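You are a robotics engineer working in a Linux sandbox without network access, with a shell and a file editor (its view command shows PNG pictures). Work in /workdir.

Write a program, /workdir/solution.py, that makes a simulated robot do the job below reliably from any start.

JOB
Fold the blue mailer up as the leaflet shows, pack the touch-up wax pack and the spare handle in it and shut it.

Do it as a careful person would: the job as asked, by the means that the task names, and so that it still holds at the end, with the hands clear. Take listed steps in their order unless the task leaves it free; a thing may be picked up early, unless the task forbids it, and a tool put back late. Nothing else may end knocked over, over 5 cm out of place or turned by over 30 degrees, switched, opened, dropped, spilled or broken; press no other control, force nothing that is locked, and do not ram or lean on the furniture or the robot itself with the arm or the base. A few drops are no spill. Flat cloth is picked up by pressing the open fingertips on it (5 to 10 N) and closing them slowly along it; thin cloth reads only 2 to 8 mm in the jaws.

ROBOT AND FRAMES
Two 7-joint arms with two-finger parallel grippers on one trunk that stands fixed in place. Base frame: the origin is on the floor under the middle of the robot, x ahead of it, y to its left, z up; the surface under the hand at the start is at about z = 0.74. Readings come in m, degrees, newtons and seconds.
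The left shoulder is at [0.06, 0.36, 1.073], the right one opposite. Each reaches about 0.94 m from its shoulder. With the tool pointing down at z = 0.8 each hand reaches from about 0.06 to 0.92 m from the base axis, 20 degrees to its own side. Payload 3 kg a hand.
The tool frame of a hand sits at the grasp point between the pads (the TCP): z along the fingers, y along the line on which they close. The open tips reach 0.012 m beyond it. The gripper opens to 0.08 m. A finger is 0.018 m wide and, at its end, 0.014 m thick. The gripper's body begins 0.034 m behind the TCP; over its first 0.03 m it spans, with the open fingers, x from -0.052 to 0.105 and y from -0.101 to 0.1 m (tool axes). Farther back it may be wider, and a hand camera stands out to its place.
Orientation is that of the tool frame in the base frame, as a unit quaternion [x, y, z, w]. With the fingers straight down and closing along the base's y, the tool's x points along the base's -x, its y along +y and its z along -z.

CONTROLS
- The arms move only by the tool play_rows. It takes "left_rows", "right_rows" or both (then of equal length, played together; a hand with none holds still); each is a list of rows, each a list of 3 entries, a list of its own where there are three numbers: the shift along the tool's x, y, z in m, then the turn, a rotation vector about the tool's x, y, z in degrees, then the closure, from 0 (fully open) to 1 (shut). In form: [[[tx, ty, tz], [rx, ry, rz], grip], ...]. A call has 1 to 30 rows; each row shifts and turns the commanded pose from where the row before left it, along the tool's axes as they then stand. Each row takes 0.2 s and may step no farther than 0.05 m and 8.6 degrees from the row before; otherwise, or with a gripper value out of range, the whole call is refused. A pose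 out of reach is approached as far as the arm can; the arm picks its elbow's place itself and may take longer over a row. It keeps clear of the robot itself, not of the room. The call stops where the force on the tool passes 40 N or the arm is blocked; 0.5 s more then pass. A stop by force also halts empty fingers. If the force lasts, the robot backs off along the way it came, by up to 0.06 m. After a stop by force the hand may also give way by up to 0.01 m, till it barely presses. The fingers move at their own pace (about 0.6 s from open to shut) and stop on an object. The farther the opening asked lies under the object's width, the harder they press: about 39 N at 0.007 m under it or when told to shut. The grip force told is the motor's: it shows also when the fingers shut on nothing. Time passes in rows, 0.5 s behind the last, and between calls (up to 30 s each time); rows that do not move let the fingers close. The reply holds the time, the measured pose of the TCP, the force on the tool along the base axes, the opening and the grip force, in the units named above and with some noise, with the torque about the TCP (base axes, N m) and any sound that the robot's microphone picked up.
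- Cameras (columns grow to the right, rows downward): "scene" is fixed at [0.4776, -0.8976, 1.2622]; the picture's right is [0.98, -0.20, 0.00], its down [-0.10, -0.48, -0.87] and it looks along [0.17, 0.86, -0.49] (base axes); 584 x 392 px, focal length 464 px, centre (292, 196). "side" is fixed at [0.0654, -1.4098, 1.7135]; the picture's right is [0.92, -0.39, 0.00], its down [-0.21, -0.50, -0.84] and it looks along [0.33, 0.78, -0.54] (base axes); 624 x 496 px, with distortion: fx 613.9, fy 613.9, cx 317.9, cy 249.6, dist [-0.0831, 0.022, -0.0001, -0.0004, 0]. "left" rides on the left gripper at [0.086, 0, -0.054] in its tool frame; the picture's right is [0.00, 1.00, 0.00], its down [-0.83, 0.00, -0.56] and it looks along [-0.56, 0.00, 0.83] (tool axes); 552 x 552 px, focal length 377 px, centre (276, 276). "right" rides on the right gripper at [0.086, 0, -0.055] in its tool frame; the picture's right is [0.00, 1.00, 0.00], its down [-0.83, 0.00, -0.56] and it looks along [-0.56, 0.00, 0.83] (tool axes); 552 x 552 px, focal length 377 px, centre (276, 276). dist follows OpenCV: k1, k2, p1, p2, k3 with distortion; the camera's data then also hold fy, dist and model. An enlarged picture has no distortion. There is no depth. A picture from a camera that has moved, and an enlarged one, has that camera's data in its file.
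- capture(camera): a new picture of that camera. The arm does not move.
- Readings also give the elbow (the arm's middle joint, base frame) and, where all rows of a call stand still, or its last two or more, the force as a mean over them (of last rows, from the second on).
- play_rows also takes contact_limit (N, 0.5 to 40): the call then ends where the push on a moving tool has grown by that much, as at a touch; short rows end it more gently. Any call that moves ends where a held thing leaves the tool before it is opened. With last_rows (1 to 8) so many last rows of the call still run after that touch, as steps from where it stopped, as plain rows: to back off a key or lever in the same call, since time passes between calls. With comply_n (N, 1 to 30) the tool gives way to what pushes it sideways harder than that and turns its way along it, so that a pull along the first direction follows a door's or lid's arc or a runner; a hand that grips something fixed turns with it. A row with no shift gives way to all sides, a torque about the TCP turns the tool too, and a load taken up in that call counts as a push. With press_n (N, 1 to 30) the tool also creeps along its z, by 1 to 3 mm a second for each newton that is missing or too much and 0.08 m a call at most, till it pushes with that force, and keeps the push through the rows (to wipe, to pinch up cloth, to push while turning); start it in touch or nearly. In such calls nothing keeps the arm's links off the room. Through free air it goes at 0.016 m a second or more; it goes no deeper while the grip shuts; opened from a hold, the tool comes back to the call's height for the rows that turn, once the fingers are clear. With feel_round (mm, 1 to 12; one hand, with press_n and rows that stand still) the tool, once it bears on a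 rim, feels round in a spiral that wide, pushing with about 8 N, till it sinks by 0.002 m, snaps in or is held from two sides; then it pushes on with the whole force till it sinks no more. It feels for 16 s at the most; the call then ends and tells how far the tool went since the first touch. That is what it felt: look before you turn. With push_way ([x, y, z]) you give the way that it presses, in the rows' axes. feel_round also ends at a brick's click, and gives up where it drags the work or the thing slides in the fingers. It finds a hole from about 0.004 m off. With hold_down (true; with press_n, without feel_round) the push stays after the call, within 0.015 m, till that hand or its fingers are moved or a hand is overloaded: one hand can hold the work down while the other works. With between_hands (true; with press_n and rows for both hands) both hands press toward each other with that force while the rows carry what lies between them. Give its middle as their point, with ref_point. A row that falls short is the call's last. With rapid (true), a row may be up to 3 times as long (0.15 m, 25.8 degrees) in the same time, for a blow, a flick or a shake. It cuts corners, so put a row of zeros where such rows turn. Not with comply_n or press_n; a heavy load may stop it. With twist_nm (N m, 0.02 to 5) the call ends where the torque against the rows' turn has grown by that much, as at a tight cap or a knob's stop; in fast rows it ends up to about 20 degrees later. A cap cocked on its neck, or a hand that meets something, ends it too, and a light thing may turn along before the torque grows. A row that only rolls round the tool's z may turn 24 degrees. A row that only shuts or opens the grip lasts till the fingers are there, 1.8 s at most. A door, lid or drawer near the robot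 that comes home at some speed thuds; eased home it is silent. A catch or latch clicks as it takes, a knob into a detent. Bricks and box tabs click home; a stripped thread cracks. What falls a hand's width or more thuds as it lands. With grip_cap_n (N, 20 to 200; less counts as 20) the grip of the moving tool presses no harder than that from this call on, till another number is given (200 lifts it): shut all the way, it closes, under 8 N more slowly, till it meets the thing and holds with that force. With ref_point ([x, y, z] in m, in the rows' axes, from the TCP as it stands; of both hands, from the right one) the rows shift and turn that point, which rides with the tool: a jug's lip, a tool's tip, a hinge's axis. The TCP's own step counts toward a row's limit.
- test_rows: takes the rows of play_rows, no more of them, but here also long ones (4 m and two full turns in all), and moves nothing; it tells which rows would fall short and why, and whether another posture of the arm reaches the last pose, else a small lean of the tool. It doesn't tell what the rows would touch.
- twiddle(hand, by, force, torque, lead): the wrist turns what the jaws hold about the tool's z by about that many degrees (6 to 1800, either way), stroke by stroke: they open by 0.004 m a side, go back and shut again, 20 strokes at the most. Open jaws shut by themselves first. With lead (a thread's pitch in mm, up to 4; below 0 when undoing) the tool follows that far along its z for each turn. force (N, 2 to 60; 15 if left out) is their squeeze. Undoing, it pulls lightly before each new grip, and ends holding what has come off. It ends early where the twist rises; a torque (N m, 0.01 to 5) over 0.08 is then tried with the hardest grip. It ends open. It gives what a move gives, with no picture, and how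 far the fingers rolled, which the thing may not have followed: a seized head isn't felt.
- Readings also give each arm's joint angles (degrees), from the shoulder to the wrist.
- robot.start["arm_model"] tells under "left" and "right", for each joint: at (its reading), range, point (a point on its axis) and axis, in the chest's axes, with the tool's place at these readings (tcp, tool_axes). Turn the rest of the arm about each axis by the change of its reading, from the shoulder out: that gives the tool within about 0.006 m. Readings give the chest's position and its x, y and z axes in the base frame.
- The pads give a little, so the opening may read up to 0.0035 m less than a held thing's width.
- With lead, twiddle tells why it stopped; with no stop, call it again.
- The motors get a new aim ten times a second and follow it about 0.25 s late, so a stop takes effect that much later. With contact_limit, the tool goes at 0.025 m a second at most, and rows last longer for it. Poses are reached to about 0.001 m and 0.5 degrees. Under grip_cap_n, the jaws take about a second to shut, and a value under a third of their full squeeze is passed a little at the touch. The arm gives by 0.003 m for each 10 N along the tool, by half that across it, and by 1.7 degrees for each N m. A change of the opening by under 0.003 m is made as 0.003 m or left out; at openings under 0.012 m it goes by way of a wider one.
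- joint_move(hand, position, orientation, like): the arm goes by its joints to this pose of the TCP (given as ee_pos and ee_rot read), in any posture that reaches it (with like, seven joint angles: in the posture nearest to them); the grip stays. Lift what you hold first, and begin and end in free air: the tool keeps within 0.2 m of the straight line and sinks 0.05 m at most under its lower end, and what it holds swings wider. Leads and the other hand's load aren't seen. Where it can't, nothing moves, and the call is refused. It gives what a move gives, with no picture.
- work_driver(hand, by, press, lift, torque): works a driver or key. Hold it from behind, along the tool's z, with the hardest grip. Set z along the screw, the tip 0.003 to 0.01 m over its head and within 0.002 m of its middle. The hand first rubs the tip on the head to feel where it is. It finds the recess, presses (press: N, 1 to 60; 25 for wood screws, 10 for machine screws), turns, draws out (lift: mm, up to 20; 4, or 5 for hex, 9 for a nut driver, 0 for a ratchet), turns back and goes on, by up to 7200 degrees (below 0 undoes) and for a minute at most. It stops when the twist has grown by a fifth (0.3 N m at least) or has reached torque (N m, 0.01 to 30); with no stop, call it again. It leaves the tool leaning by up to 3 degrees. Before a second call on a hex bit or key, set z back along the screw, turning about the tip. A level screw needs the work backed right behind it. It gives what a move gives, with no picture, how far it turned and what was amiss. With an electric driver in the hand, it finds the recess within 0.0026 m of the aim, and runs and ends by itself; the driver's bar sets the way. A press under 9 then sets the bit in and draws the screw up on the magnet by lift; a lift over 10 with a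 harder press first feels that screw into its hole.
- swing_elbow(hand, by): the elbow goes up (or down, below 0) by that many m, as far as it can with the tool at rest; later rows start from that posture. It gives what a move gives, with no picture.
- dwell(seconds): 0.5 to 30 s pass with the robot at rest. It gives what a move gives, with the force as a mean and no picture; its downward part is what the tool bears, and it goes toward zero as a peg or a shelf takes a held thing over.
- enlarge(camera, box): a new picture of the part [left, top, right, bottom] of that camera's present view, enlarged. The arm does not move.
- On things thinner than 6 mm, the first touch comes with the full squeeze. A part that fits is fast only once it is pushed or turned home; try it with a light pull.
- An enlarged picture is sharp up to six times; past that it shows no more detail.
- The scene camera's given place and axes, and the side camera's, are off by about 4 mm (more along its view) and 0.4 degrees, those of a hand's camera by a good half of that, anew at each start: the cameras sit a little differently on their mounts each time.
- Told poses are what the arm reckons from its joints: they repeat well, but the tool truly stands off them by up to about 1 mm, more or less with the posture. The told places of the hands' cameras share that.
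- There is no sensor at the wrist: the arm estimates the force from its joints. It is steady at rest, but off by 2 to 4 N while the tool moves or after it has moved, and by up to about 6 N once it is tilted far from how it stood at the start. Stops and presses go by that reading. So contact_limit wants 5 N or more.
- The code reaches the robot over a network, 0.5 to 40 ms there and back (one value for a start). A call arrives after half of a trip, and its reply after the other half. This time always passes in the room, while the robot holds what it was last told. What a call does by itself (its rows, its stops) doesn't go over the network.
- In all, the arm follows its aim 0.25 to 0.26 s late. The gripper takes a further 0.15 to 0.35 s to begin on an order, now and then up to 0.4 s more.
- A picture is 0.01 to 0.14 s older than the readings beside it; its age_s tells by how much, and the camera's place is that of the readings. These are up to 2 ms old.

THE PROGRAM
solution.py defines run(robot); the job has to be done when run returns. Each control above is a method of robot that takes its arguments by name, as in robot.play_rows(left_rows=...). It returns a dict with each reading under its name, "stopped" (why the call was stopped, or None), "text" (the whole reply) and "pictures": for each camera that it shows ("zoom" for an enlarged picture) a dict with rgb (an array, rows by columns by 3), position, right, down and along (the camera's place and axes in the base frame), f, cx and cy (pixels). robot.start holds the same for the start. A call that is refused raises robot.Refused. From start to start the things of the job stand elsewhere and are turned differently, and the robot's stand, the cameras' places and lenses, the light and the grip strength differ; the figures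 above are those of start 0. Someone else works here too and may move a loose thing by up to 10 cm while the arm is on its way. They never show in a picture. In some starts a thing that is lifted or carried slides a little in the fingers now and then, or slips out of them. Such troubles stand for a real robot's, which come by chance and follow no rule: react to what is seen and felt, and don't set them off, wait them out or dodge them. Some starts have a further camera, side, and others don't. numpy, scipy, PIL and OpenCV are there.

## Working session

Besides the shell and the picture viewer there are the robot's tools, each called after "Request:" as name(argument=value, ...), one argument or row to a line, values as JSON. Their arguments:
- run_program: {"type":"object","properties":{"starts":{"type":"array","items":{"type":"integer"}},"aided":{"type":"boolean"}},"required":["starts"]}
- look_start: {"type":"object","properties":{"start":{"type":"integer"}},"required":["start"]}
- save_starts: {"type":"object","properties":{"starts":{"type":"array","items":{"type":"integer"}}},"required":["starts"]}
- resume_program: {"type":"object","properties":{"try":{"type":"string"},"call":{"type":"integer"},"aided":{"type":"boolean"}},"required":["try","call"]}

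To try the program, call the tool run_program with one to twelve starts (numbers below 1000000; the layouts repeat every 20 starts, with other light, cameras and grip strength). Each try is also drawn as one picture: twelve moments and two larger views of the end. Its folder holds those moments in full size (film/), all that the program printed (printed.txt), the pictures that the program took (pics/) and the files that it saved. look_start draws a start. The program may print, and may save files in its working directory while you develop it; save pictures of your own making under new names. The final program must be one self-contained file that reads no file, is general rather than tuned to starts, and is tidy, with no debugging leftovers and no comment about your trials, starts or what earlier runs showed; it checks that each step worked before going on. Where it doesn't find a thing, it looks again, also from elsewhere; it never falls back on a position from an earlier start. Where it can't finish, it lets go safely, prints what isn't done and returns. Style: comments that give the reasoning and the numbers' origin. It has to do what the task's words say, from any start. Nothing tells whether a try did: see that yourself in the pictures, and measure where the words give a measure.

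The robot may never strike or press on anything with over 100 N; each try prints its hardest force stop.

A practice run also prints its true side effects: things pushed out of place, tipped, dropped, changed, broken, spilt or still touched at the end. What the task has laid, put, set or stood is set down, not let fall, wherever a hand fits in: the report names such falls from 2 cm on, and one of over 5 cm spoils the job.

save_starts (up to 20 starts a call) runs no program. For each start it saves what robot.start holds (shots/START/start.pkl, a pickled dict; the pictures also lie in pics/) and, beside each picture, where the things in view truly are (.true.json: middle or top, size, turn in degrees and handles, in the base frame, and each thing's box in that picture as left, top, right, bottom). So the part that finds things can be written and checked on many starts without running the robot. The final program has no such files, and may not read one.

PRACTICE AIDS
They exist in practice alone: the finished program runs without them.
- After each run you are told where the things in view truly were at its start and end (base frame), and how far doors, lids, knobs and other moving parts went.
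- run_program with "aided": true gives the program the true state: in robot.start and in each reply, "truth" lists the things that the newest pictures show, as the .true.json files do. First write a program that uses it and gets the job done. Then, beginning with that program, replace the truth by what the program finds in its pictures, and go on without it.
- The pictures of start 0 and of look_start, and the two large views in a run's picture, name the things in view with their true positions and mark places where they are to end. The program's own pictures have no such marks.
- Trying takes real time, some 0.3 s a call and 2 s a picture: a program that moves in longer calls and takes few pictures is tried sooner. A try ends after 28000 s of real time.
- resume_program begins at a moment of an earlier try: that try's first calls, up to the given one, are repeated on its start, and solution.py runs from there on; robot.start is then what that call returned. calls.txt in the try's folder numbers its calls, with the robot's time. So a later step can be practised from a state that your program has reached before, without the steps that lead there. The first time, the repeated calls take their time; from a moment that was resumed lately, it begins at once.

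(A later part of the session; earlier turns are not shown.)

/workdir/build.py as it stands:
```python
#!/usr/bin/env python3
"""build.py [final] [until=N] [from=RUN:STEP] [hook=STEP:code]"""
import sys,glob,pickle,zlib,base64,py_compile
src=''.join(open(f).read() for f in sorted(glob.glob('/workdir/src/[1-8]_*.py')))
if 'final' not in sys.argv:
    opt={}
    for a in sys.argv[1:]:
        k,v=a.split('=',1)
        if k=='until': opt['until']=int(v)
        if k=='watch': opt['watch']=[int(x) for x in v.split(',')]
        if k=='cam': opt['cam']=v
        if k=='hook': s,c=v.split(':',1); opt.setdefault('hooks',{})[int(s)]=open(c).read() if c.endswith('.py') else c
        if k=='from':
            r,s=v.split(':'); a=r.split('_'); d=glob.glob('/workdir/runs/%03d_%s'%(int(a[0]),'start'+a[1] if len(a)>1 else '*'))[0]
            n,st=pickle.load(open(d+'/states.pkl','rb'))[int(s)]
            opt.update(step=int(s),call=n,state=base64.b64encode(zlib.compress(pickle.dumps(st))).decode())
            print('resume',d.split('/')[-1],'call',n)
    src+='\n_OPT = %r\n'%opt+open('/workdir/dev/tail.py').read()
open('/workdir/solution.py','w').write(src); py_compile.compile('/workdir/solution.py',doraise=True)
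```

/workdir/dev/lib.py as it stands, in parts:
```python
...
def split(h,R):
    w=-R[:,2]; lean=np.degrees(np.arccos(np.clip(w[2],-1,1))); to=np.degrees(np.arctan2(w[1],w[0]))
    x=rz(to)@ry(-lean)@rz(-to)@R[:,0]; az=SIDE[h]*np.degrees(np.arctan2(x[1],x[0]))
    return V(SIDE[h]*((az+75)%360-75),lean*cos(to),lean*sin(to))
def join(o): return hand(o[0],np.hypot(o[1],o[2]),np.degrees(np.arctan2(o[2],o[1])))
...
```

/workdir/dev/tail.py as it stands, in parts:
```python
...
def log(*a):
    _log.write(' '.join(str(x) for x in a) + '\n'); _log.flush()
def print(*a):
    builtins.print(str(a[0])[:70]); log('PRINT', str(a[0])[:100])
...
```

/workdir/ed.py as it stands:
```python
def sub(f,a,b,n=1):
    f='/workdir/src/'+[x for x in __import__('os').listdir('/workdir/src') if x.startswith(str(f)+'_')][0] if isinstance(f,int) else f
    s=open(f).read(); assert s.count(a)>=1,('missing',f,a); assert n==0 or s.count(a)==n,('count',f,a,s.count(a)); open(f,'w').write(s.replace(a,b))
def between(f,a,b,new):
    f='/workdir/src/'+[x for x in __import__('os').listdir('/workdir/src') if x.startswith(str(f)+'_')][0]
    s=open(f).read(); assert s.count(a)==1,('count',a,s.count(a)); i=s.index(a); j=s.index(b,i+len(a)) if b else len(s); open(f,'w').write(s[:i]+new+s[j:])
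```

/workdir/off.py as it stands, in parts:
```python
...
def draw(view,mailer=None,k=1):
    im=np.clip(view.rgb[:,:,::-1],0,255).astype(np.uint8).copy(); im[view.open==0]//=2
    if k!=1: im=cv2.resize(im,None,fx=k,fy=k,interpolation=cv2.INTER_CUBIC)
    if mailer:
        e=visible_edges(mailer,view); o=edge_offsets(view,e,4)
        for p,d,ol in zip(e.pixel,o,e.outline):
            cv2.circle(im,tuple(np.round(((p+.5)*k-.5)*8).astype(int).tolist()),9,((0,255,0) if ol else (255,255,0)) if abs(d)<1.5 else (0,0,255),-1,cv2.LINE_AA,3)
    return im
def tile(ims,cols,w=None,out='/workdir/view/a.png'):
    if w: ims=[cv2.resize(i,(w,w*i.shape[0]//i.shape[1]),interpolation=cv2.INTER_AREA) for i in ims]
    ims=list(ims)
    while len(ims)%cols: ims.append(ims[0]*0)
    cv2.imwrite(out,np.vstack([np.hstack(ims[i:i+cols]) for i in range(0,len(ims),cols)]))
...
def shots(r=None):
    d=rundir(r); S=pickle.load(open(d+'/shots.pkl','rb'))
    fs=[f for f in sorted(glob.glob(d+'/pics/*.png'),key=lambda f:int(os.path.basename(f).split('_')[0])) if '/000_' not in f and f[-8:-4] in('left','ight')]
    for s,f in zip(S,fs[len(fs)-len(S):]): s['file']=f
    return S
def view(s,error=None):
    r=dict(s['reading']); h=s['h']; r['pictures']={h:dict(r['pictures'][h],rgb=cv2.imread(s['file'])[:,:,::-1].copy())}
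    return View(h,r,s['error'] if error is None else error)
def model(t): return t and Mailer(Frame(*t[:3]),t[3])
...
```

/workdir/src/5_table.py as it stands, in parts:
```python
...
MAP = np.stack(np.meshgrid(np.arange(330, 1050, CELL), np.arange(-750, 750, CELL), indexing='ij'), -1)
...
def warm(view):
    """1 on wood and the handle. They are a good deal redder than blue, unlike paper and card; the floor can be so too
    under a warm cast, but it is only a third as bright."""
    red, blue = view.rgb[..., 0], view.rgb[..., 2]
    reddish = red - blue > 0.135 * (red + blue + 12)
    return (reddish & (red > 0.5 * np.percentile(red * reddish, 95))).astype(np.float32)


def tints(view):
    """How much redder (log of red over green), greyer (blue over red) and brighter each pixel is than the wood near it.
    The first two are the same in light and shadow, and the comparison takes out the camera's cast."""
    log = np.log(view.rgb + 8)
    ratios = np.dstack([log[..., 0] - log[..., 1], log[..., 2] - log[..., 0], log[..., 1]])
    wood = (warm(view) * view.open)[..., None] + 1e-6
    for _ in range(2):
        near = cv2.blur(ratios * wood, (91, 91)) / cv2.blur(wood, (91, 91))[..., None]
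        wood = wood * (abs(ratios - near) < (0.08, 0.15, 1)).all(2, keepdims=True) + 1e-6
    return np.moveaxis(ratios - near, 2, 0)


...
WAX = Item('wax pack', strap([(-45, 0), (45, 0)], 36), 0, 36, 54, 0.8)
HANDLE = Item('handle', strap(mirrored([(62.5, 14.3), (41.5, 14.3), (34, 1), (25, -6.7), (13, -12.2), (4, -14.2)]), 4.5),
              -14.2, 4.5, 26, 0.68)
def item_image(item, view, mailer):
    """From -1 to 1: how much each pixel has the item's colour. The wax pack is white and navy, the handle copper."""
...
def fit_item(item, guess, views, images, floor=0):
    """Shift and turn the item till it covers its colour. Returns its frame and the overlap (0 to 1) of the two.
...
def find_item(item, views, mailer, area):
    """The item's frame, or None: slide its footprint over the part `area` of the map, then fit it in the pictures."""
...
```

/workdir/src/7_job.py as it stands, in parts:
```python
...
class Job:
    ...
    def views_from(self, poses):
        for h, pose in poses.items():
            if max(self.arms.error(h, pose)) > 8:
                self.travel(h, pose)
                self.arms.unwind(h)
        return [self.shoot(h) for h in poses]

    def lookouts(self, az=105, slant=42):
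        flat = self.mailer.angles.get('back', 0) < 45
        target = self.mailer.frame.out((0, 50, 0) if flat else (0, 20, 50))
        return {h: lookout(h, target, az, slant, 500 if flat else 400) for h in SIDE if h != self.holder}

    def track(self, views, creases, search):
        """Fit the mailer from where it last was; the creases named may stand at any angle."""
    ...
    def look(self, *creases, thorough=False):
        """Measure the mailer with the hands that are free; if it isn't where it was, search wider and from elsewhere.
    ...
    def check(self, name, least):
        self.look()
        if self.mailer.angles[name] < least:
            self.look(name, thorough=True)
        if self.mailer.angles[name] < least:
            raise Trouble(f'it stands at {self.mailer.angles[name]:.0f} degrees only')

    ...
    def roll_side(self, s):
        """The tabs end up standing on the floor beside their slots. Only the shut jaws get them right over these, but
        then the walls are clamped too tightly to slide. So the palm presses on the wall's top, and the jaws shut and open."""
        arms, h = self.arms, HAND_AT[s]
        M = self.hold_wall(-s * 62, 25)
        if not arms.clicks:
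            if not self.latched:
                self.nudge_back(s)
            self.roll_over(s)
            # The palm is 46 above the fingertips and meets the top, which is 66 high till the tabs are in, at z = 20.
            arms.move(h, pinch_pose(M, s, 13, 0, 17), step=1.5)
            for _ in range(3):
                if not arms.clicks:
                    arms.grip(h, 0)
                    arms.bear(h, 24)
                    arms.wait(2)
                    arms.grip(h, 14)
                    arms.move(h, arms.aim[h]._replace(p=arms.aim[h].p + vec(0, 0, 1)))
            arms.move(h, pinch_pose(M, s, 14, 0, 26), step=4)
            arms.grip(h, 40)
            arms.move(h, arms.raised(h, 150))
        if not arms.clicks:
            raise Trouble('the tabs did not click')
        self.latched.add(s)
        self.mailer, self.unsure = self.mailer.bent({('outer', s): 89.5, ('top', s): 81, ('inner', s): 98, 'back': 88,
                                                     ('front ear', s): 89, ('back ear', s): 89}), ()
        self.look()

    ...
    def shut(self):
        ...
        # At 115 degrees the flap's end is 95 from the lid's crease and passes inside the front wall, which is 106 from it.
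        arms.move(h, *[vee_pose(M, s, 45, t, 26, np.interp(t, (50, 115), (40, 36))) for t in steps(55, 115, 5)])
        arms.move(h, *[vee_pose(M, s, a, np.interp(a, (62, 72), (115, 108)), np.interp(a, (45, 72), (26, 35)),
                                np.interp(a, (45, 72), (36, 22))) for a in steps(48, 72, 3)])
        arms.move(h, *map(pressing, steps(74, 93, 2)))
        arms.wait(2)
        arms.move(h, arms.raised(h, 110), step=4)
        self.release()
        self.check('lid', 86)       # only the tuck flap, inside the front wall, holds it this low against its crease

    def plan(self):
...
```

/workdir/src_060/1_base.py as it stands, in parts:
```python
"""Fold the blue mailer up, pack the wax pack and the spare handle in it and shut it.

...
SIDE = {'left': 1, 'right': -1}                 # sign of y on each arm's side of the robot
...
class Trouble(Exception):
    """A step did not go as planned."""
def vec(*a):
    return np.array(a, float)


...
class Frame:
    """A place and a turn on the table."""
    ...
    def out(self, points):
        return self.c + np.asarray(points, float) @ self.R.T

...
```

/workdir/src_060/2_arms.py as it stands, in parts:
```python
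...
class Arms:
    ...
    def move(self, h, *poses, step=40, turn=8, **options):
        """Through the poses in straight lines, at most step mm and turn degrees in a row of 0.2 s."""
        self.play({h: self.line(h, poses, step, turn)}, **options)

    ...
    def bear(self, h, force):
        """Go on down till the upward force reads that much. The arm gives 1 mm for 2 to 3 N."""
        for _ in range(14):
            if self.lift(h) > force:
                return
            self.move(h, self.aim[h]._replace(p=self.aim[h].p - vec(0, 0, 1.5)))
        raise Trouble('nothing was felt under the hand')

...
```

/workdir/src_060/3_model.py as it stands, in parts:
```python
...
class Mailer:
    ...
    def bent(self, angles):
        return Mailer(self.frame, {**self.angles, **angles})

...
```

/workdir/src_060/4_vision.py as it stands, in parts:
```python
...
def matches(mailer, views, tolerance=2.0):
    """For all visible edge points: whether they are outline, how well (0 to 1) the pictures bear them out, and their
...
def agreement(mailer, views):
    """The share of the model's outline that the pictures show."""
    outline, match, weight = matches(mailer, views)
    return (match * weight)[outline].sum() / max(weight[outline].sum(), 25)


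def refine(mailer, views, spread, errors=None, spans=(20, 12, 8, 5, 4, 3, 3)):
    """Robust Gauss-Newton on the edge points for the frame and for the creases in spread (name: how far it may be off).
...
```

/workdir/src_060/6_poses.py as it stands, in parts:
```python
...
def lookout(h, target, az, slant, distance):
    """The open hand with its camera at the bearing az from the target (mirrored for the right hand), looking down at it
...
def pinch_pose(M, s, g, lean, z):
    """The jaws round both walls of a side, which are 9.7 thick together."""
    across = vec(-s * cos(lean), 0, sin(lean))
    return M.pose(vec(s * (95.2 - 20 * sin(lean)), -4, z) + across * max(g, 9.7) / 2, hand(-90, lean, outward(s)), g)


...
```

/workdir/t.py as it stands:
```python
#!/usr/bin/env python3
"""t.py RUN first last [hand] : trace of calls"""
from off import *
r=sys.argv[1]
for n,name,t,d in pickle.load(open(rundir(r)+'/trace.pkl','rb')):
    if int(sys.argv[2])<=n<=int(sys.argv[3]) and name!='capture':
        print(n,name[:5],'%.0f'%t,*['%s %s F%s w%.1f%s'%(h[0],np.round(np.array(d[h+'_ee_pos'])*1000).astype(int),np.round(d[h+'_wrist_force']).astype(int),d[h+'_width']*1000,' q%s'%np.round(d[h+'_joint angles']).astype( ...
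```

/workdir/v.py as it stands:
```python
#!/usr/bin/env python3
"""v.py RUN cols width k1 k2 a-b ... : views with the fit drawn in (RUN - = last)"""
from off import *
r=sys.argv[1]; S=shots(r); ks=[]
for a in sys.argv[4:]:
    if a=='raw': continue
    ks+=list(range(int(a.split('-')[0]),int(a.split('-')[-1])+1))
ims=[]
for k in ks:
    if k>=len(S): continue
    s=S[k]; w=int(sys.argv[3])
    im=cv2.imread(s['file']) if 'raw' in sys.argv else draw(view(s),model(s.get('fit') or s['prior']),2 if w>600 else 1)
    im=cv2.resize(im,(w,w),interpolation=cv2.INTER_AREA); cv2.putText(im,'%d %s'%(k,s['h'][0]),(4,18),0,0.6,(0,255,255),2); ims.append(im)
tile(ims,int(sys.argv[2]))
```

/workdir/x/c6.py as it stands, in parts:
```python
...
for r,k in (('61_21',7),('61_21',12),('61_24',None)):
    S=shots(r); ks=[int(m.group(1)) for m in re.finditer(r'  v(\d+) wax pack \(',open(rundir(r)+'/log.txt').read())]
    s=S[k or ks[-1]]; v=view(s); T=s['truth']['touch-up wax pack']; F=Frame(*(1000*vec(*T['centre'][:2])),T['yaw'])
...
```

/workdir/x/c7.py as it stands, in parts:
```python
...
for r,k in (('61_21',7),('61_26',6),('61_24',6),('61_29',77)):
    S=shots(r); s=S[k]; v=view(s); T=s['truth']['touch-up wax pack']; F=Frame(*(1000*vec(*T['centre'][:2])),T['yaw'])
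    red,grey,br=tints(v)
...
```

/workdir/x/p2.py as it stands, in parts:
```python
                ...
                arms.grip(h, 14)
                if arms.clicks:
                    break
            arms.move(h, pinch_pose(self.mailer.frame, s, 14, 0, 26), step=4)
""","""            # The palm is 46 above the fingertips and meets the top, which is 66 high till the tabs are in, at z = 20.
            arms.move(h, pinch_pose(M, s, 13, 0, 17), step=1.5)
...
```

View /workdir/view/a.png

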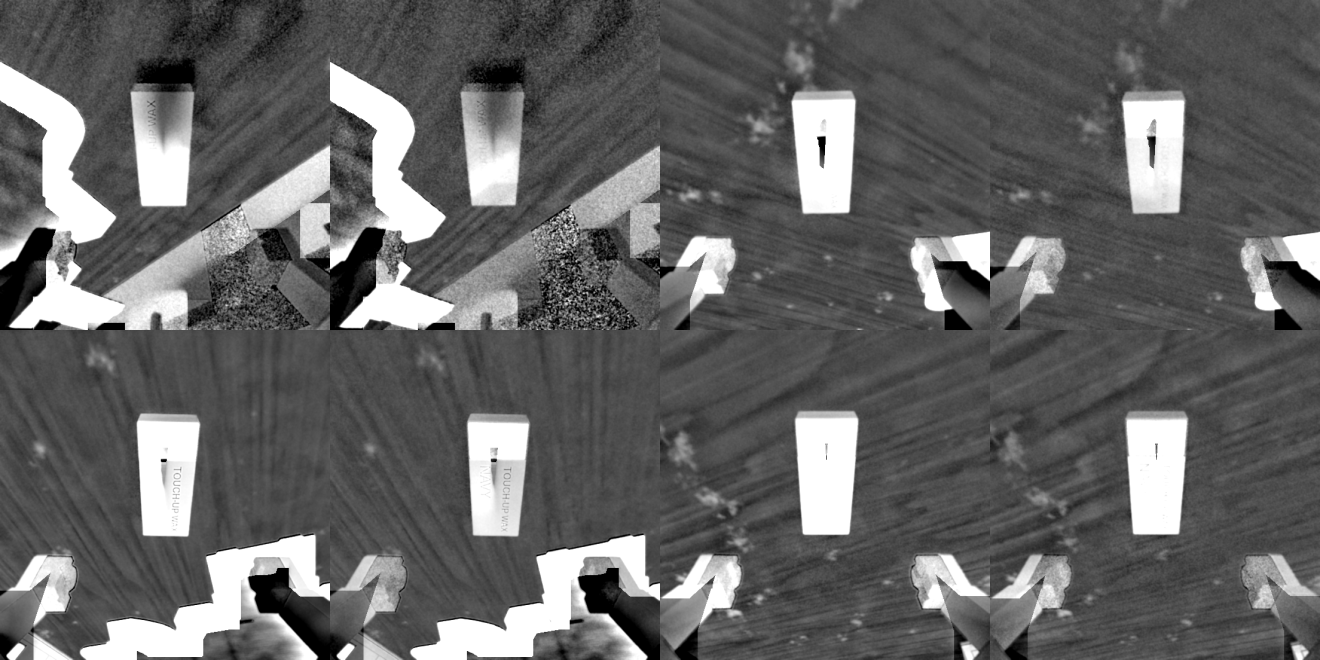

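```bash
cd /workdir && cat > x/ed3.py <<'E'
from ed import *
sub(5,'''    wood = (warm(view) * view.open)[..., None] + 1e-6
    for _ in range(2):
        near = cv2.blur(ratios * wood, (91, 91)) / cv2.blur(wood, (91, 91))[..., None]
        wood = wood * (abs(ratios - near) < (0.08, 0.15, 1)).all(2, keepdims=True) + 1e-6
''','''    near = np.median(ratios[warm(view) > 0], axis=0)
    for _ in range(2):              # over 201 pixels, twice the width of the wax pack from close by
        wood = (warm(view) * view.open * (abs(ratios - near) < (0.07, 0.13, 1)).all(2))[..., None] + 1e-6
        near = cv2.blur(ratios * wood, (201, 201)) / cv2.blur(wood, (201, 201))[..., None]
''')
E
./r x/ed3.py; cat > x/c8.py <<'E'
from off import *
import re
for d in sorted(glob.glob('/workdir/runs/059_*')+glob.glob('/workdir/runs/061_*')):
    r=d.split('/')[-1].replace('start',''); S=shots(r); L=open(d+'/log.txt').read(); out=[]
    for m in re.finditer(r'  v([\d,]+) (handle|wax pack) (\(.*?\)) (\S+)',L):
        ks=[int(k) for k in m.group(1).split(',')]; item=HANDLE if m.group(2)=='handle' else WAX
        s=S[ks[-1]]; V=[view(S[k]) for k in ks]; T=s['truth']['spare handle' if item is HANDLE else 'touch-up wax pack']; F=Frame(*(1000*vec(*T['centre'][:2])),T['yaw'])
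        M=model(s['prior'])
        if ks[0]==0:
            E=S[6]['error'] if len(S)>6 else None; E={x['h']:x['error'] for x in S[6:]}; V=[view(S[k],E.get(S[k]['h'])) for k in ks]
        f=find_item(item,V,M,(MAP[...,0]>470) if len(V)>1 else np.linalg.norm(MAP-F.c[:2],axis=2)<140)
        o=f and fit_item(item,f,V,[item_image(item,v,M) for v in V])[1]
        out.append('%s%d %s>%s'%(item.name[0],len(V),m.group(4),'NONE' if f is None else '%.2f/%.0f'%(o,np.linalg.norm(f.c-F.c))))
    print(r,' '.join(out))
E
./r x/c8.py; ./v.py 61_29 3 440 90 91 94 95 96 97
```

```text
059_20 w6 0.98>0.98/1 h6 0.87>0.87/0 w1 0.98>0.99/1 h1 0.93>0.93/1 w1 0.99>0.99/1 h1 0.93>0.93/1 h1 0.93>0.93/1
059_22 w6 0.97>0.97/1 h6 0.87>0.89/2 w1 0.97>0.99/1 w4 0.98>0.98/2 w1 0.98>0.99/1 h1 0.84>0.92/1 w1 0.99>0.99/0 w1 0.99>0.99/1 h1 0.92>0.93/1 h1 0.91>0.93/1
059_23 w6 0.97>0.96/2 h6 0.77>0.79/3 w1 0.99>1.00/0 w4 0.98>0.98/3 w1 0.99>0.99/1 h1 0.89>0.89/3 w1 0.99>0.99/2 h1 0.73>0.89/1 h1 0.76>0.92/1
059_31 w6 0.98>0.97/3 h6 0.78>0.78/2 w1 0.96>0.98/0 h1 0.84>0.85/2 h1 0.84>0.86/2 w1 0.99>0.99/1 h1 0.94>0.93/1 h1 0.94>0.94/1
059_34 w6 0.95>0.95/2 h6 0.88>0.87/2 w1 0.99>0.99/0 h1 0.93>0.94/0 w1 0.99>0.99/1 h1 0.91>0.90/0 h1 0.91>0.91/0
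059_35 w6 0.97>0.97/1 h6 0.88>0.88/0 w1 0.91>0.99/1 h1 0.93>0.94/0 w1 0.99>1.00/1 h1 0.72>0.90/1 h1 0.73>0.91/0
061_21 w6 0.96>0.96/2 h6 0.85>0.84/0 w1 0.85>0.99/2 w1 0.78>0.99/2 w4 0.97>0.96/1 w1 0.79>0.99/2 w4 0.96>0.96/2 w1 0.77>0.99/1 w4 0.97>0.96/2 w1 0.77>0.99/2
061_24 w6 0.98>0.98/2 h6 0.91>0.92/1 w1 0.99>0.99/1 h1 0.94>0.93/1 w1 0.99>0.99/1 h1 0.90>0.89/1
061_25 w6 0.98>0.98/1 h6 0.92>0.92/1 w1 0.99>1.00/0 h1 0.95>0.95/1 w1 0.99>0.99/1 h1 0.95>0.95/2 h1 0.95>0.95/2
061_26 w6 0.95>0.94/2 h6 0.89>0.88/1 w1 0.95>0.98/1 w1 0.95>0.98/1 h1 0.91>0.87/0 w1 0.98>0.98/1 h1 0.90>0.90/0
061_27 w6 0.98>0.98/1 h6 0.84>0.83/0 w1 0.99>0.99/0 h1 0.95>0.95/1 w1 0.98>0.99/1 h1 0.91>0.90/1
061_29 w6 0.98>0.98/4 h6 0.86>0.85/2 h1 0.92>0.91/1 h4 0.90>0.90/2 h1 0.91>0.91/1 w1 0.97>0.97/2 h1 0.91>0.90/0
```

View /workdir/view/a.png

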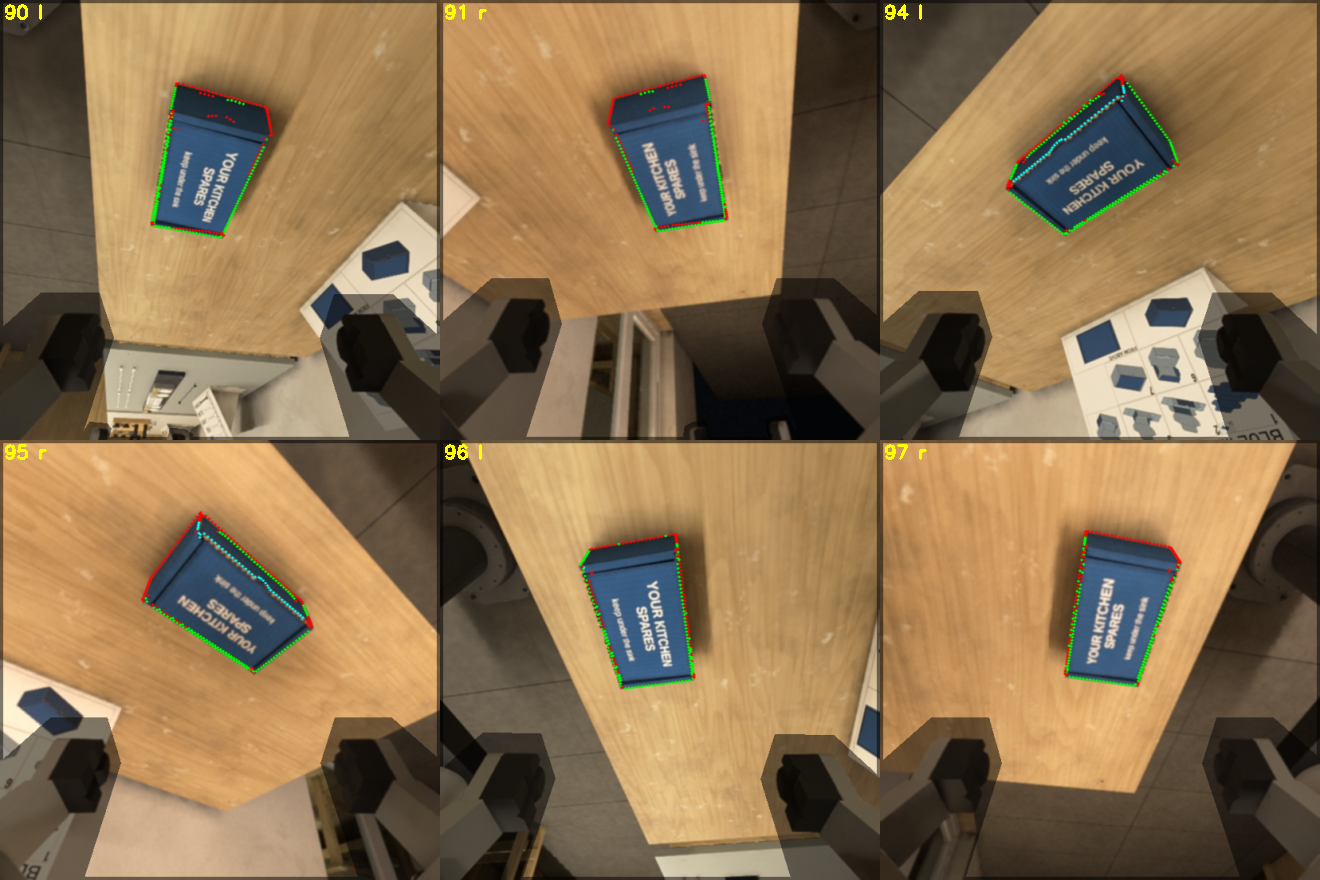

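```bash
cd /workdir && ./t.py 61_26 420 445 left "A=left wall top,left inner wall,left outer wall"; grep -A8 "== 14" runs/061_start26/log.txt | cut -c1-170; for s in 24 25 26 27 29; do grep -c click runs/061_start$s/log.txt; grep "^== 1[2-5]" runs/061_start$s/log.txt | grep -o "#.*" | paste -sd' '; done
```

```text
420 play_ 698 l [596  79 782] F[0 4 6] w31.9 99.2 53.6 90.4
421 play_ 702 l [596  86 783] F[-2  6 13] w15.6 72.0 99.5 90.4
422 play_ 703 l [597  86 781] F[-2  5 13] w14.6 72.0 99.5 90.4
423 play_ 705 l [597  86 775] F[ 0  6 16] w15.1 71.8 100.1 90.3
424 play_ 707 l [597  88 774] F[ 0  9 12] w9.4 74.2 106.0 90.4
425 play_ 707 l [597  88 774] F[-2  9 15] w9.4 74.3 105.9 90.4
426 play_ 708 l [597  88 774] F[-4 10 20] w9.4 74.5 105.7 90.4
427 play_ 709 l [597  87 774] F[-5 10 21] w9.4 74.7 105.5 90.4
428 play_ 710 l [597  87 774] F[-5 12 26] w9.4 76.2 104.0 90.4
429 dwell 712 l [598  87 773] F[-4 12 25] w9.4 79.5 100.9 90.4
430 play_ 713 l [596  86 770] F[-2  4  3] w14.6 86.8 92.5 89.5
431 play_ 715 l [596  86 840] F[-1  4  2] w14.4 86.8 92.5 89.5
432 play_ 717 l [ 596   86 1005] F[-1  2  3] w14.4 None 92.5 None
433 play_ 718 l [ 596   86 1005] F[-1  2  4] w14.4 None 92.5 None
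434 play_ 720 l [ 596   86 1005] F[-1  2  4] w14.4 86.8 None None
435 play_ 722 l [ 596   86 1005] F[-1  2  3] w14.4 86.8 92.5 89.5
436 play_ 722 l [ 596   86 1005] F[-1  2  3] w14.4 86.8 92.5 89.5
437 play_ 726 l [ 575  162 1058] F[0 2 2] w80.0 86.8 None None
438 joint 728 l [ 576  163 1057] F[-1  1  2] w80.0 86.8 None None
439 play_ 729 l [ 576  162 1057] F[-1  2  2] w80.0 86.8 92.5 89.5
440 dwell 730 l [ 576  162 1057] F[-1  2  2] w80.0 86.8 92.5 89.5
442 dwell 731 l [ 576  162 1057] F[-1  2  1] w80.0 86.8 92.5 89.5
444 play_ 735 l [ 575  162 1058] F[-2  2  3] w80.0 86.8 None None
445 dwell 736 l [ 576  162 1057] F[-1  2  3] w80.0 86.8 None None
== 14 rolling the left side wall in  #413 t=677 peak=10
  v64 0.85 0s (599.8 -2.9 -89.7) err[3.3 -0.4 -0.0] F89 L3 B88 be+89 be-81(84) fe-82(86) fe+89 o+90 t+81(89) i+98(91) o-36
  STOP #419 stopped in row 24 (left hand): the held thing left the tool; the commanded pose is now the [-0.3  1.8  4.8] [-0.6  0.2 -0.8]
  #429 heard: click, click
  STOP #430 stopped in row 1 (left hand): the force on the tool passed its limit at 40 N (the readings [-1.6  3.6  3.1] [-1.4 -0.2 -1. ]
PRINT rolling the left side wall in: stopped in row 1 (left hand): the force on the tool passed its limit 
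  v65,66 0.72 1s (601.3 -1.6 -89.4) err[0.6 2.3 -0.0] F90 L-1 B91 be+89 be-87 fe-86(90) fe+89 o+90 t+81(89) i+98(91) o-87 t-54(87) i-102(92)
  v67 0.79 0s (601.4 -3.2 -88.8) err[2.5 2.3 0.6] F89 L2 B89 be+89 be-84 fe-84(90) fe+89 o+90 t+81(89) i+98(91) o-94 t-54(87) i-102
  v68 0.86 0s (601.5 -5.1 -89.0) err[3.7 0.5 0.4] F89 L3(-0) B88 be+89 be-82 fe-82(90) fe+89 o+90 t+81(89) i+98(91) o-91 t-54(87) i-102(92)
2
#377 t=596 peak=5 #411 t=663 peak=28 #444 t=714 peak=14 #470 t=762 peak=26
2
#361 t=589 peak=5 #394 t=653 peak=27 #428 t=705 peak=16 #455 t=754 peak=27
2
#342 t=548 peak=6 #376 t=617 peak=30 #413 t=677 peak=10 #456 t=746 peak=29
2
#324 t=531 peak=4 #356 t=595 peak=29 #389 t=645 peak=16 #414 t=693 peak=27
2
#331 t=554 peak=4 #358 t=610 peak=4 #393 t=665 peak=17 #419 t=712 peak=28
```

```bash
cd /workdir && grep click runs/061_start2[4-9]/log.txt; ./t.py 61_29 340 357 right "A=right wall top,right inner wall,right outer wall"; echo; ./t.py 61_24 392 408 right "A=right wall top,right inner wall,right outer wall"
```

```text
runs/061_start24/log.txt:  #400 heard: click, click
runs/061_start24/log.txt:  #460 heard: click, click
runs/061_start25/log.txt:  #387 heard: click, click
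runs/061_start25/log.txt:  #448 heard: click, click
runs/061_start26/log.txt:  #366 heard: click, click
runs/061_start26/log.txt:  #429 heard: click, click
runs/061_start27/log.txt:  #348 heard: click, click
runs/061_start27/log.txt:  #403 heard: click, click
runs/061_start29/log.txt:  #347 heard: click, click
runs/061_start29/log.txt:  #412 heard: click, click
340 play_ 570 r [ 643 -235  868] F[0 0 0] w79.7 1.3 1.3 None
341 play_ 575 r [ 640 -244  810] F[-4 -1  0] w0.0 1.3 1.3 35.2
342 play_ 576 r [ 640 -244  810] F[-3 -1 -2] w0.0 1.3 1.3 35.2
343 play_ 583 r [640 -75 815] F[-1 -3  1] w52.5 63.2 12.0 90.4
344 play_ 591 r [642 -78 783] F[ 0 -1 -1] w30.3 93.7 61.3 90.4
345 play_ 592 r [641 -77 783] F[ 0 -2  1] w30.4 93.7 61.2 90.4
346 play_ 593 r [641 -78 782] F[-2 -2 -1] w27.0 94.3 65.1 90.4
347 play_ 596 r [640 -85 780] F[ 0  1 -1] w13.9 80.1 99.1 89.6
348 play_ 597 r [641 -85 780] F[ 0  0 -1] w13.9 80.1 99.1 89.6
349 play_ 598 r [640 -84 777] F[-1 -2  0] w13.9 80.1 99.1 89.6
350 play_ 599 r [641 -84 772] F[-1  0  4] w13.9 80.3 98.9 89.6
351 play_ 600 r [641 -84 778] F[-2 -2 -2] w13.9 80.3 98.9 89.6
352 play_ 602 r [641 -84 779] F[-2 -2 -2] w39.9 80.3 98.9 89.6
353 play_ 603 r [640 -83 890] F[-1  0 -1] w39.9 80.3 98.9 89.6
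354 play_ 607 r [ 621 -160 1058] F[-1  0 -2] w80.1 80.3 98.9 None
355 play_ 607 r [ 619 -160 1058] F[-1 -2 -2] w80.1 80.3 98.9 None
356 joint 609 r [ 620 -160 1058] F[ 0  0 -2] w80.1 80.3 98.9 None
357 dwell 610 r [ 620 -160 1058] F[ 0  0 -2] w80.1 80.3 98.9 None

392 play_ 638 r [600 -86 780] F[-1  0 10] w14.1 72.8 99.5 89.6
393 play_ 640 r [601 -86 774] F[-1 -2 12] w14.7 72.0 100.9 89.7
394 play_ 642 r [601 -87 773] F[ 0 -3 10] w9.2 72.8 107.4 90.3
395 play_ 642 r [601 -87 773] F[-1 -4 14] w9.2 72.9 107.2 90.3
396 play_ 643 r [601 -87 773] F[ 0 -3 16] w9.2 73.1 107.1 90.3
397 play_ 644 r [601 -87 773] F[-1 -3 19] w9.2 73.4 106.8 90.3
398 play_ 644 r [601 -87 773] F[-2 -4 22] w9.2 73.9 106.3 90.3
399 play_ 645 r [601 -87 773] F[-4 -4 24] w9.4 77.2 103.1 90.3
400 play_ 646 r [601 -86 772] F[-4 -4 27] w9.4 80.2 100.2 90.4
401 dwell 648 r [601 -86 772] F[-4 -4 26] w9.4 80.2 100.2 90.4
402 play_ 651 r [601 -88 772] F[0 2 1] w14.4 80.4 98.9 89.6
403 play_ 651 r [601 -86 770] F[-4 -4 19] w14.4 89.9 90.4 90.4
404 play_ 653 r [600 -85 779] F[ 0  1 -2] w14.6 88.9 90.4 89.5
405 play_ 654 r [600 -85 779] F[ 0  2 -1] w39.6 88.9 90.4 89.5
406 play_ 655 r [600 -85 891] F[1 1 0] w39.6 88.9 90.4 89.5
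407 play_ 659 r [ 579 -162 1058] F[0 1 1] w79.7 88.9 90.4 None
408 play_ 660 r [ 578 -161 1057] F[1 0 2] w79.7 88.9 90.4 None
```

```bash
cd /workdir && cat > x/ed4.py <<'E'
from ed import *
sub(7,'''            arms.move(h, pinch_pose(M, s, 14, 0, 26), step=4)
''','''            if arms.clicks:
                arms.bear(h, 18)    # the top still slopes by 10 degrees; this lays it flat
            arms.move(h, pinch_pose(M, s, 14, 0, 26), step=4)
''')
sub(7,'''('top', s): 81, ('inner', s): 98, 'back': 88,''','''('top', s): 88, ('inner', s): 91, 'back': 88,''')
sub(7,'''        self.check('lid', 86)       # only the tuck flap, inside the front wall, holds it this low against its crease
''','''        # Only the tuck flap, inside the front wall, holds the lid down against its crease. A gap shows best from behind,
        # where the lid's front edge stands out against the table.
        self.look()
        self.mailer = self.track(self.views_from(self.lookouts(55, 55)), ['lid'], False)
        if self.mailer.angles['lid'] < 86:
            raise Trouble(f"it stands at {self.mailer.angles['lid']:.0f} degrees only")
''')
E
./r x/ed4.py; ./build.py from=61_29:20
```

```text
resume 061_start29 call 538
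```

Request:
resume_program(
  try="061_start29",
  call=538,
  aided=true,
)

```text
start 29: the program ran to its end; ended at 1006 s after 61 calls; force stops 0; side effects: none; picture: runs/062_start29/film.png
truly, at the start (base frame, m): blue mailer middle [0.667, -0.207, 0.741], turned 26.0 degrees; touch-up wax pack middle [0.68, -0.497, 0.749], turned -21.0 degrees; blue mailer inside top [0.665, -0.203, 0.743], turned 26.0 degrees; spare handle middle [0.691, 0.174, 0.749], turned 66.0 degrees; blue mailer tuck flap middle [0.558, 0.014, 0.741], turned to -0.0 degrees (shut 90.0, open 0.0); blue mailer left inner wall middle [0.496, -0.291, 0.741], turned to -0.0 degrees (shut 90.0, open 0.0); blue mailer left wall top middle [0.526, -0.277, 0.741], turned to -0.0 degrees (shut 90.0, open 0.0); blue mailer left outer wall middle [0.556, -0.262, 0.741], turned to -0.0 degrees (shut 90.0, open 0.0); blue mailer lid middle [0.593, -0.057, 0.741], turned to -0.0 degrees (shut 90.0, open 0.0); blue mailer left front ear middle [0.602, -0.332, 0.741], turned to -0.0 degrees (shut 90.0, open 0.0); blue mailer left lid wing middle [0.5, -0.103, 0.741], turned to 0.0 degrees (shut 90.0, open 0.0); blue mailer left back ear middle [0.529, -0.183, 0.741], turned to 0.0 degrees (shut 90.0, open 0.0); blue mailer right lid wing middle [0.687, -0.01, 0.741], turned to 0.0 degrees (shut 90.0, open 0.0); blue mailer back wall middle [0.63, -0.131, 0.741], turned to -0.0 degrees (shut 90.0, open 0.0); blue mailer front wall middle [0.704, -0.283, 0.741], turned to 0.0 degrees (shut 90.0, open 0.0); blue mailer right back ear middle [0.733, -0.082, 0.741], turned to 0.0 degrees (shut 90.0, open 0.0)
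truly, at the end (base frame, m): blue mailer middle [0.651, 0.001, 0.741], turned -91.0 degrees; touch-up wax pack middle [0.677, -0.001, 0.752], turned 89.0 degrees; blue mailer inside top [0.655, 0.001, 0.743], turned -91.0 degrees; spare handle middle [0.642, 0.007, 0.752], turned 89.0 degrees; blue mailer right wall top middle [0.649, -0.089, 0.803], turned to 80.5 degrees (shut 90.0, open 0.0); blue mailer left wall top middle [0.653, 0.091, 0.803], turned to 88.6 degrees (shut 90.0, open 0.0); blue mailer right back ear middle [0.679, -0.09, 0.77], turned to 89.5 degrees (shut 90.0, open 0.0); blue mailer left back ear middle [0.683, 0.09, 0.77], turned to 89.5 degrees (shut 90.0, open 0.0); blue mailer right lid wing middle [0.65, -0.08, 0.778], turned to 93.5 degrees (shut 90.0, open 0.0); blue mailer left lid wing middle [0.654, 0.082, 0.778], turned to 92.3 degrees (shut 90.0, open 0.0); blue mailer left outer wall middle [0.653, 0.095, 0.772], turned to 89.5 degrees (shut 90.0, open 0.0); blue mailer right outer wall middle [0.649, -0.092, 0.772], turned to 89.6 degrees (shut 90.0, open 0.0); blue mailer right inner wall middle [0.649, -0.085, 0.774], turned to 98.7 degrees (shut 90.0, open 0.0); blue mailer left inner wall middle [0.653, 0.087, 0.773], turned to 90.7 degrees (shut 90.0, open 0.0); blue mailer left front ear middle [0.622, 0.092, 0.771], turned to 89.5 degrees (shut 90.0, open 0.0); blue mailer right front ear middle [0.618, -0.088, 0.771], turned to 89.5 degrees (shut 90.0, open 0.0)
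truly, parts that move: blue mailer tuck flap turns from 90 (shut) to 0 (open) degrees: -0 at the start, -0 to 119.9 on the way, 88.3 at the end; blue mailer left inner wall turns from 90 (shut) to 0 (open) degrees: -0 at the start, -0 to 107.8 on the way, 90.7 at the end; blue mailer left wall top turns from 90 (shut) to 0 (open) degrees: -0 at the start, -0.2 to 99.5 on the way, 88.6 at the end; blue mailer left outer wall turns from 90 (shut) to 0 (open) degrees: -0 at the start, -1.4 to 90.4 on the way, 89.5 at the end; blue mailer lid turns from 90 (shut) to 0 (open) degrees: -0 at the start, -106 to 91.3 on the way, 91.3 at the end; blue mailer left front ear turns from 90 (shut) to 0 (open) degrees: -0 at the start, -0.3 to 148.1 on the way, 89.5 at the end; blue mailer left lid wing turns from 90 (shut) to 0 (open) degrees: 0 at the start, 0 to 161 on the way, 92.3 at the end; blue mailer left back ear turns from 90 (shut) to 0 (open) degrees: 0 at the start, -27.3 to 152.7 on the way, 89.5 at the end
The mailer is folded, packed and shut.
```

```bash
cd /workdir && ./L 62 12 | cut -c1-200; cat > x/c9.py <<'E'
from off import *
S=shots(sys.argv[1]); V=[view(s) for s in S[-2:]]; M=model(S[-1]['fit'])
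for a in (70,76,79,82,85,88,91,93):
    m=refine(M.bent({'lid':a}),V,{},spans=(8,5,4,3)); o,mt,w=matches(m,V,2.5); print(a,'%.2f %.1f'%(agreement(m,V),(mt-.35)@w),m.frame)
tile([draw(v,M) for v in V],2)
E
./r x/c9.py 62
```

```text
/workdir/runs/062_start29
  v4 0.69 0s (648.6 6.1 -91.4) err[-3.0 3.5 -0.8] F90 L18 B91 be+89 be-89 fe-89 fe+89 o+90 t+81 i+98 o-90 t-81(89) i-98(91) w-94 w+91 T59
  STOP #574 stopped in row 6 (right hand): the held thing left the tool; the commanded pose is now the [0.7 0.5 2.4] [-0.3 -2.5  0. ]
  v5,6 0.71 1s (652.9 2.1 -91.0) err[-1.1 1.8 0.2] F92 L82 B93 be+89 be-89 fe-89 fe+89 o+90 t+81 i+98 o-90 t-81(89) i-98(91) w-92 w+92 T95
  #590 left hand out of reach, approached as far as the arm can: row 10 (row 10: the arm is stretched; short by 0.009 m and 3.0 degrees) [0.793, 0.186, 1.016] [-1.1, 62.1, 23.5, 32.7, 4.3, 97.5, -110.
  #591 left hand out of reach, approached as far as the arm can: row 1 (row 1: the arm is stretched; short by 0.01 m and 2.0 degrees) [0.794, 0.187, 1.014] [-0.8, 63.1, 23.5, 30.9, 4.1, 98.4, -110.5] 
  REFUSED joint_move it found no way there; nothing moved
  #593 right hand out of reach, approached as far as the arm can: row 10 (row 10: the arm is stretched; short by 0.01 m and 3.0 degrees) [0.794, 0.186, 1.015] [-0.6, 63.6, 23.5, 29.9, 4.0, 98.9, -110.
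  #594 right hand out of reach, approached as far as the arm can: row 1 (row 1: the arm is stretched; short by 0.01 m and 3.0 degrees) [0.793, 0.186, 1.015] [-0.5, 63.6, 23.5, 29.9, 4.0, 98.8, -110.5]
  REFUSED joint_move it found no way there; nothing moved
  v7,8 0.74 1s (649.4 -0.1 -91.3) err[1.1 -1.6 -0.0] F93 L92 B89 be+89 be-89 fe-89 fe+89 o+90 t+81 i+98 o-90 t-81(89) i-98(91) w-92 w+92 T95
PRINT The mailer is folded, packed and shut.
END #599 t=1006 peak=21 cpu=5
70 0.47 26.4 (649.3 -0.8 -91.3)
76 0.49 30.4 (649.3 -0.8 -91.3)
79 0.50 32.3 (649.3 -0.8 -91.3)
82 0.53 37.5 (649.3 -0.7 -91.3)
85 0.56 42.9 (649.3 -0.7 -91.3)
88 0.57 49.9 (649.4 -0.7 -91.3)
91 0.69 74.0 (649.6 -0.7 -91.3)
93 0.73 79.4 (649.1 -0.7 -91.4)
```

View /workdir/view/a.png

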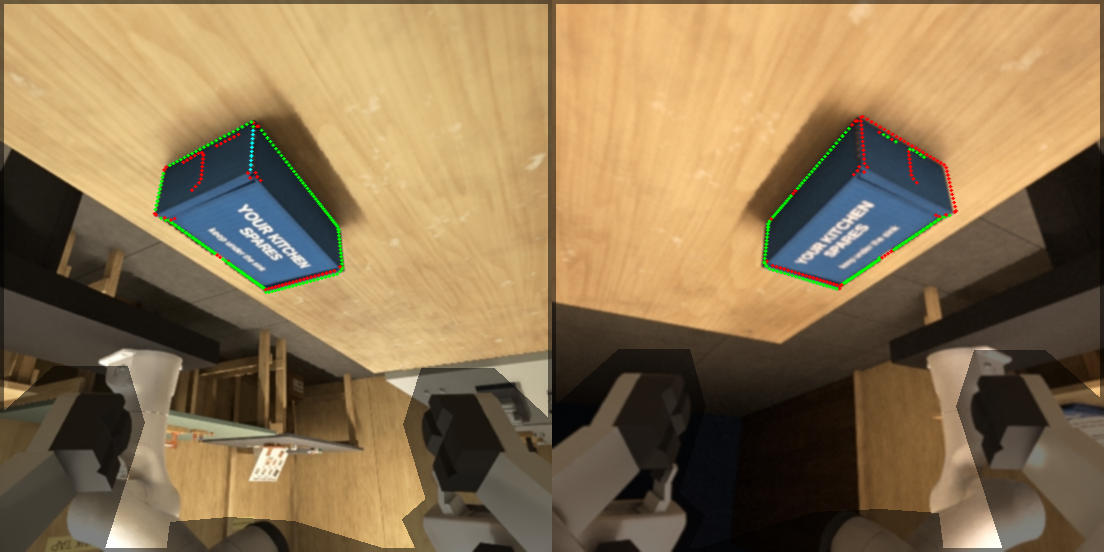

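```bash
cd /workdir && cat > x/ed5.py <<'E'
from ed import *
sub(7,'''        self.look()
        self.mailer = self.track(self.views_from(self.lookouts(55, 55)), ['lid'], False)
''','''        middle = self.look().out((0, 0, 50))
        self.mailer = self.track(self.views_from({h: lookout(h, middle, 62, 52, 340) for h in SIDE}), ['lid'], False)
''')
E
./r x/ed5.py; ./build.py from=59_35:20; grep -A30 "== 20" runs/059_start35/log.txt | cut -c1-130 | head -24
```

```text
resume 059_start35 call 516
== 20 shutting the lid  #516 t=873 peak=3
  v82,83 0.75 0s (639.5 0.5 -90.5) err[-0.2 0.5 -0.0] F90 L-60 B89 be+89 be-89 fe-89 fe+89 o+90 t+81(88) i+98(91) o-90 t-81 i-98 w
  v84 0.82 0s (639.8 2.5 -90.8) err[-2.0 0.7 -0.3] F90 L-62 B90 be+89 be-89 fe-89 fe+89 o+90 t+81(88) i+98(91) o-90 t-81 i-98 w-94
  v85 0.82 0s (639.9 2.5 -90.8) err[-2.3 0.9 -0.3] F90 L-62 B90 be+89 be-89 fe-89 fe+89 o+90 t+81(88) i+98(91) o-90 t-81 i-98 w-95
  v86 0.70 0s (640.4 2.4 -91.4) err[-2.2 1.4 -0.8] F90 L19 B90 be+89 be-89 fe-89 fe+89 o+90 t+81 i+98(91) o-90 t-81 i-98 w-95 w+92
  v87,88 0.74 2s (639.3 0.7 -90.6) err[-1.4 0.3 -0.1] F89 L81 B92 be+89 be-89 fe-89 fe+89 o+90 t+81(88) i+98(91) o-90 t-81 i-98 w-
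  v89,90,91,92,93,94 0.75 2s (639.0 -0.5 -90.5) err[-0.2 0.0 -0.0] F89 L80 B92 be+89 be-89 fe-89 fe+89 o+90 t+81(88) i+98(91) o-90
PRINT shutting the lid: it stands at 80 degrees only
  v95,96 0.71 0s (639.1 -0.6 -90.7) err[-0.1 0.1 -0.2] F90 L79 B94 be+89 be-89 fe-89 fe+89 o+90 t+81(88) i+98(91) o-90 t-81 i-98 w
  v97 0.79 0s (638.7 1.7 -90.5) err[-2.3 -0.4 0.0] F89 L81 B93 be+89 be-89 fe-89 fe+89 o+90 t+81(88) i+98 o-90 t-81 i-98 w-68(94) 
  v98 0.77 0s (638.7 1.8 -90.4) err[-2.3 -0.4 0.1] F90 L83 B93 be+89 be-89 fe-89 fe+89 o+90 t+81 i+98(91) o-90 t-81 i-98 w-68(94) 
  v99,100 0.72 2s (636.7 -0.9 -92.4) err[-1.5 0.6 0.1] F88 L81 B93 be+89 be-89 fe-89 fe+89 o+90 t+81(88) i+98(91) o-90 t-81 i-98 w
  v101,102,103,104,105,106 0.75 2s (636.1 -2.2 -92.5) err[-0.1 0.1 -0.1] F89 L78(81) B92 be+89 be-89 fe-89 fe+89 o+90 t+81(88) i+9
PRINT shutting the lid: it stands at 78 degrees only
  v107,108 0.72 0s (636.1 -3.6 -92.4) err[1.3 0.2 0.1] F89 L80 B93 be+89 be-89 fe-89 fe+89 o+90 t+81(88) i+98(91) o-90 t-81 i-98 w
  v109 0.81 0s (635.7 -0.3 -92.4) err[-2.0 -0.4 0.1] F89 L81 B93 be+89 be-89 fe-89 fe+89 o+90 t+81(88) i+98 o-90 t-81 i-98 w-66(94
  v110 0.79 0s (635.8 -0.2 -92.5) err[-2.1 -0.3 0.0] F90 L81 B93 be+89 be-89 fe-89 fe+89 o+90 t+81 i+98(91) o-90 t-81 i-98 w-66(94
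  v111,112 0.73 2s (636.4 -3.0 -92.2) err[-0.1 0.7 -0.1] F89 L80 B93 be+89 be-89 fe-89 fe+89 o+90 t+81(88) i+98(91) o-90 t-81 i-98
  v113,114,115,116,117,118 0.74 2s (636.2 -2.9 -92.4) err[-0.2 0.5 -0.3] F89 L79(81) B92 be+89 be-89 fe-89 fe+89 o+90 t+81(88) i+9
PRINT shutting the lid: it stands at 79 degrees only
  v119,120 0.70 0s (635.8 -3.8 -92.4) err[0.8 0.1 -0.2] F90 L80 B93 be+89 be-89 fe-89 fe+89 o+90 t+81(88) i+98(91) o-90 t-81 i-98 
  v121 0.79 0s (635.4 -0.9 -92.4) err[-2.1 -0.3 -0.3] F89 L81 B93 be+89 be-89 fe-89 fe+89 o+90 t+81(88) i+98 o-90 t-81 i-98 w-67(9
  v122 0.78 0s (635.5 -0.9 -92.3) err[-2.2 -0.2 -0.3] F89 L81 B93 be+89 be-89 fe-89 fe+89 o+90 t+81 i+98(91) o-90 t-81 i-98 w-67(9
  v123,124 0.74 2s (636.0 -3.3 -92.4) err[-0.4 1.0 0.1] F88 L80 B93 be+89 be-89 fe-89 fe+89 o+90 t+81(88) i+98(91) o-90 t-81 i-98 
```

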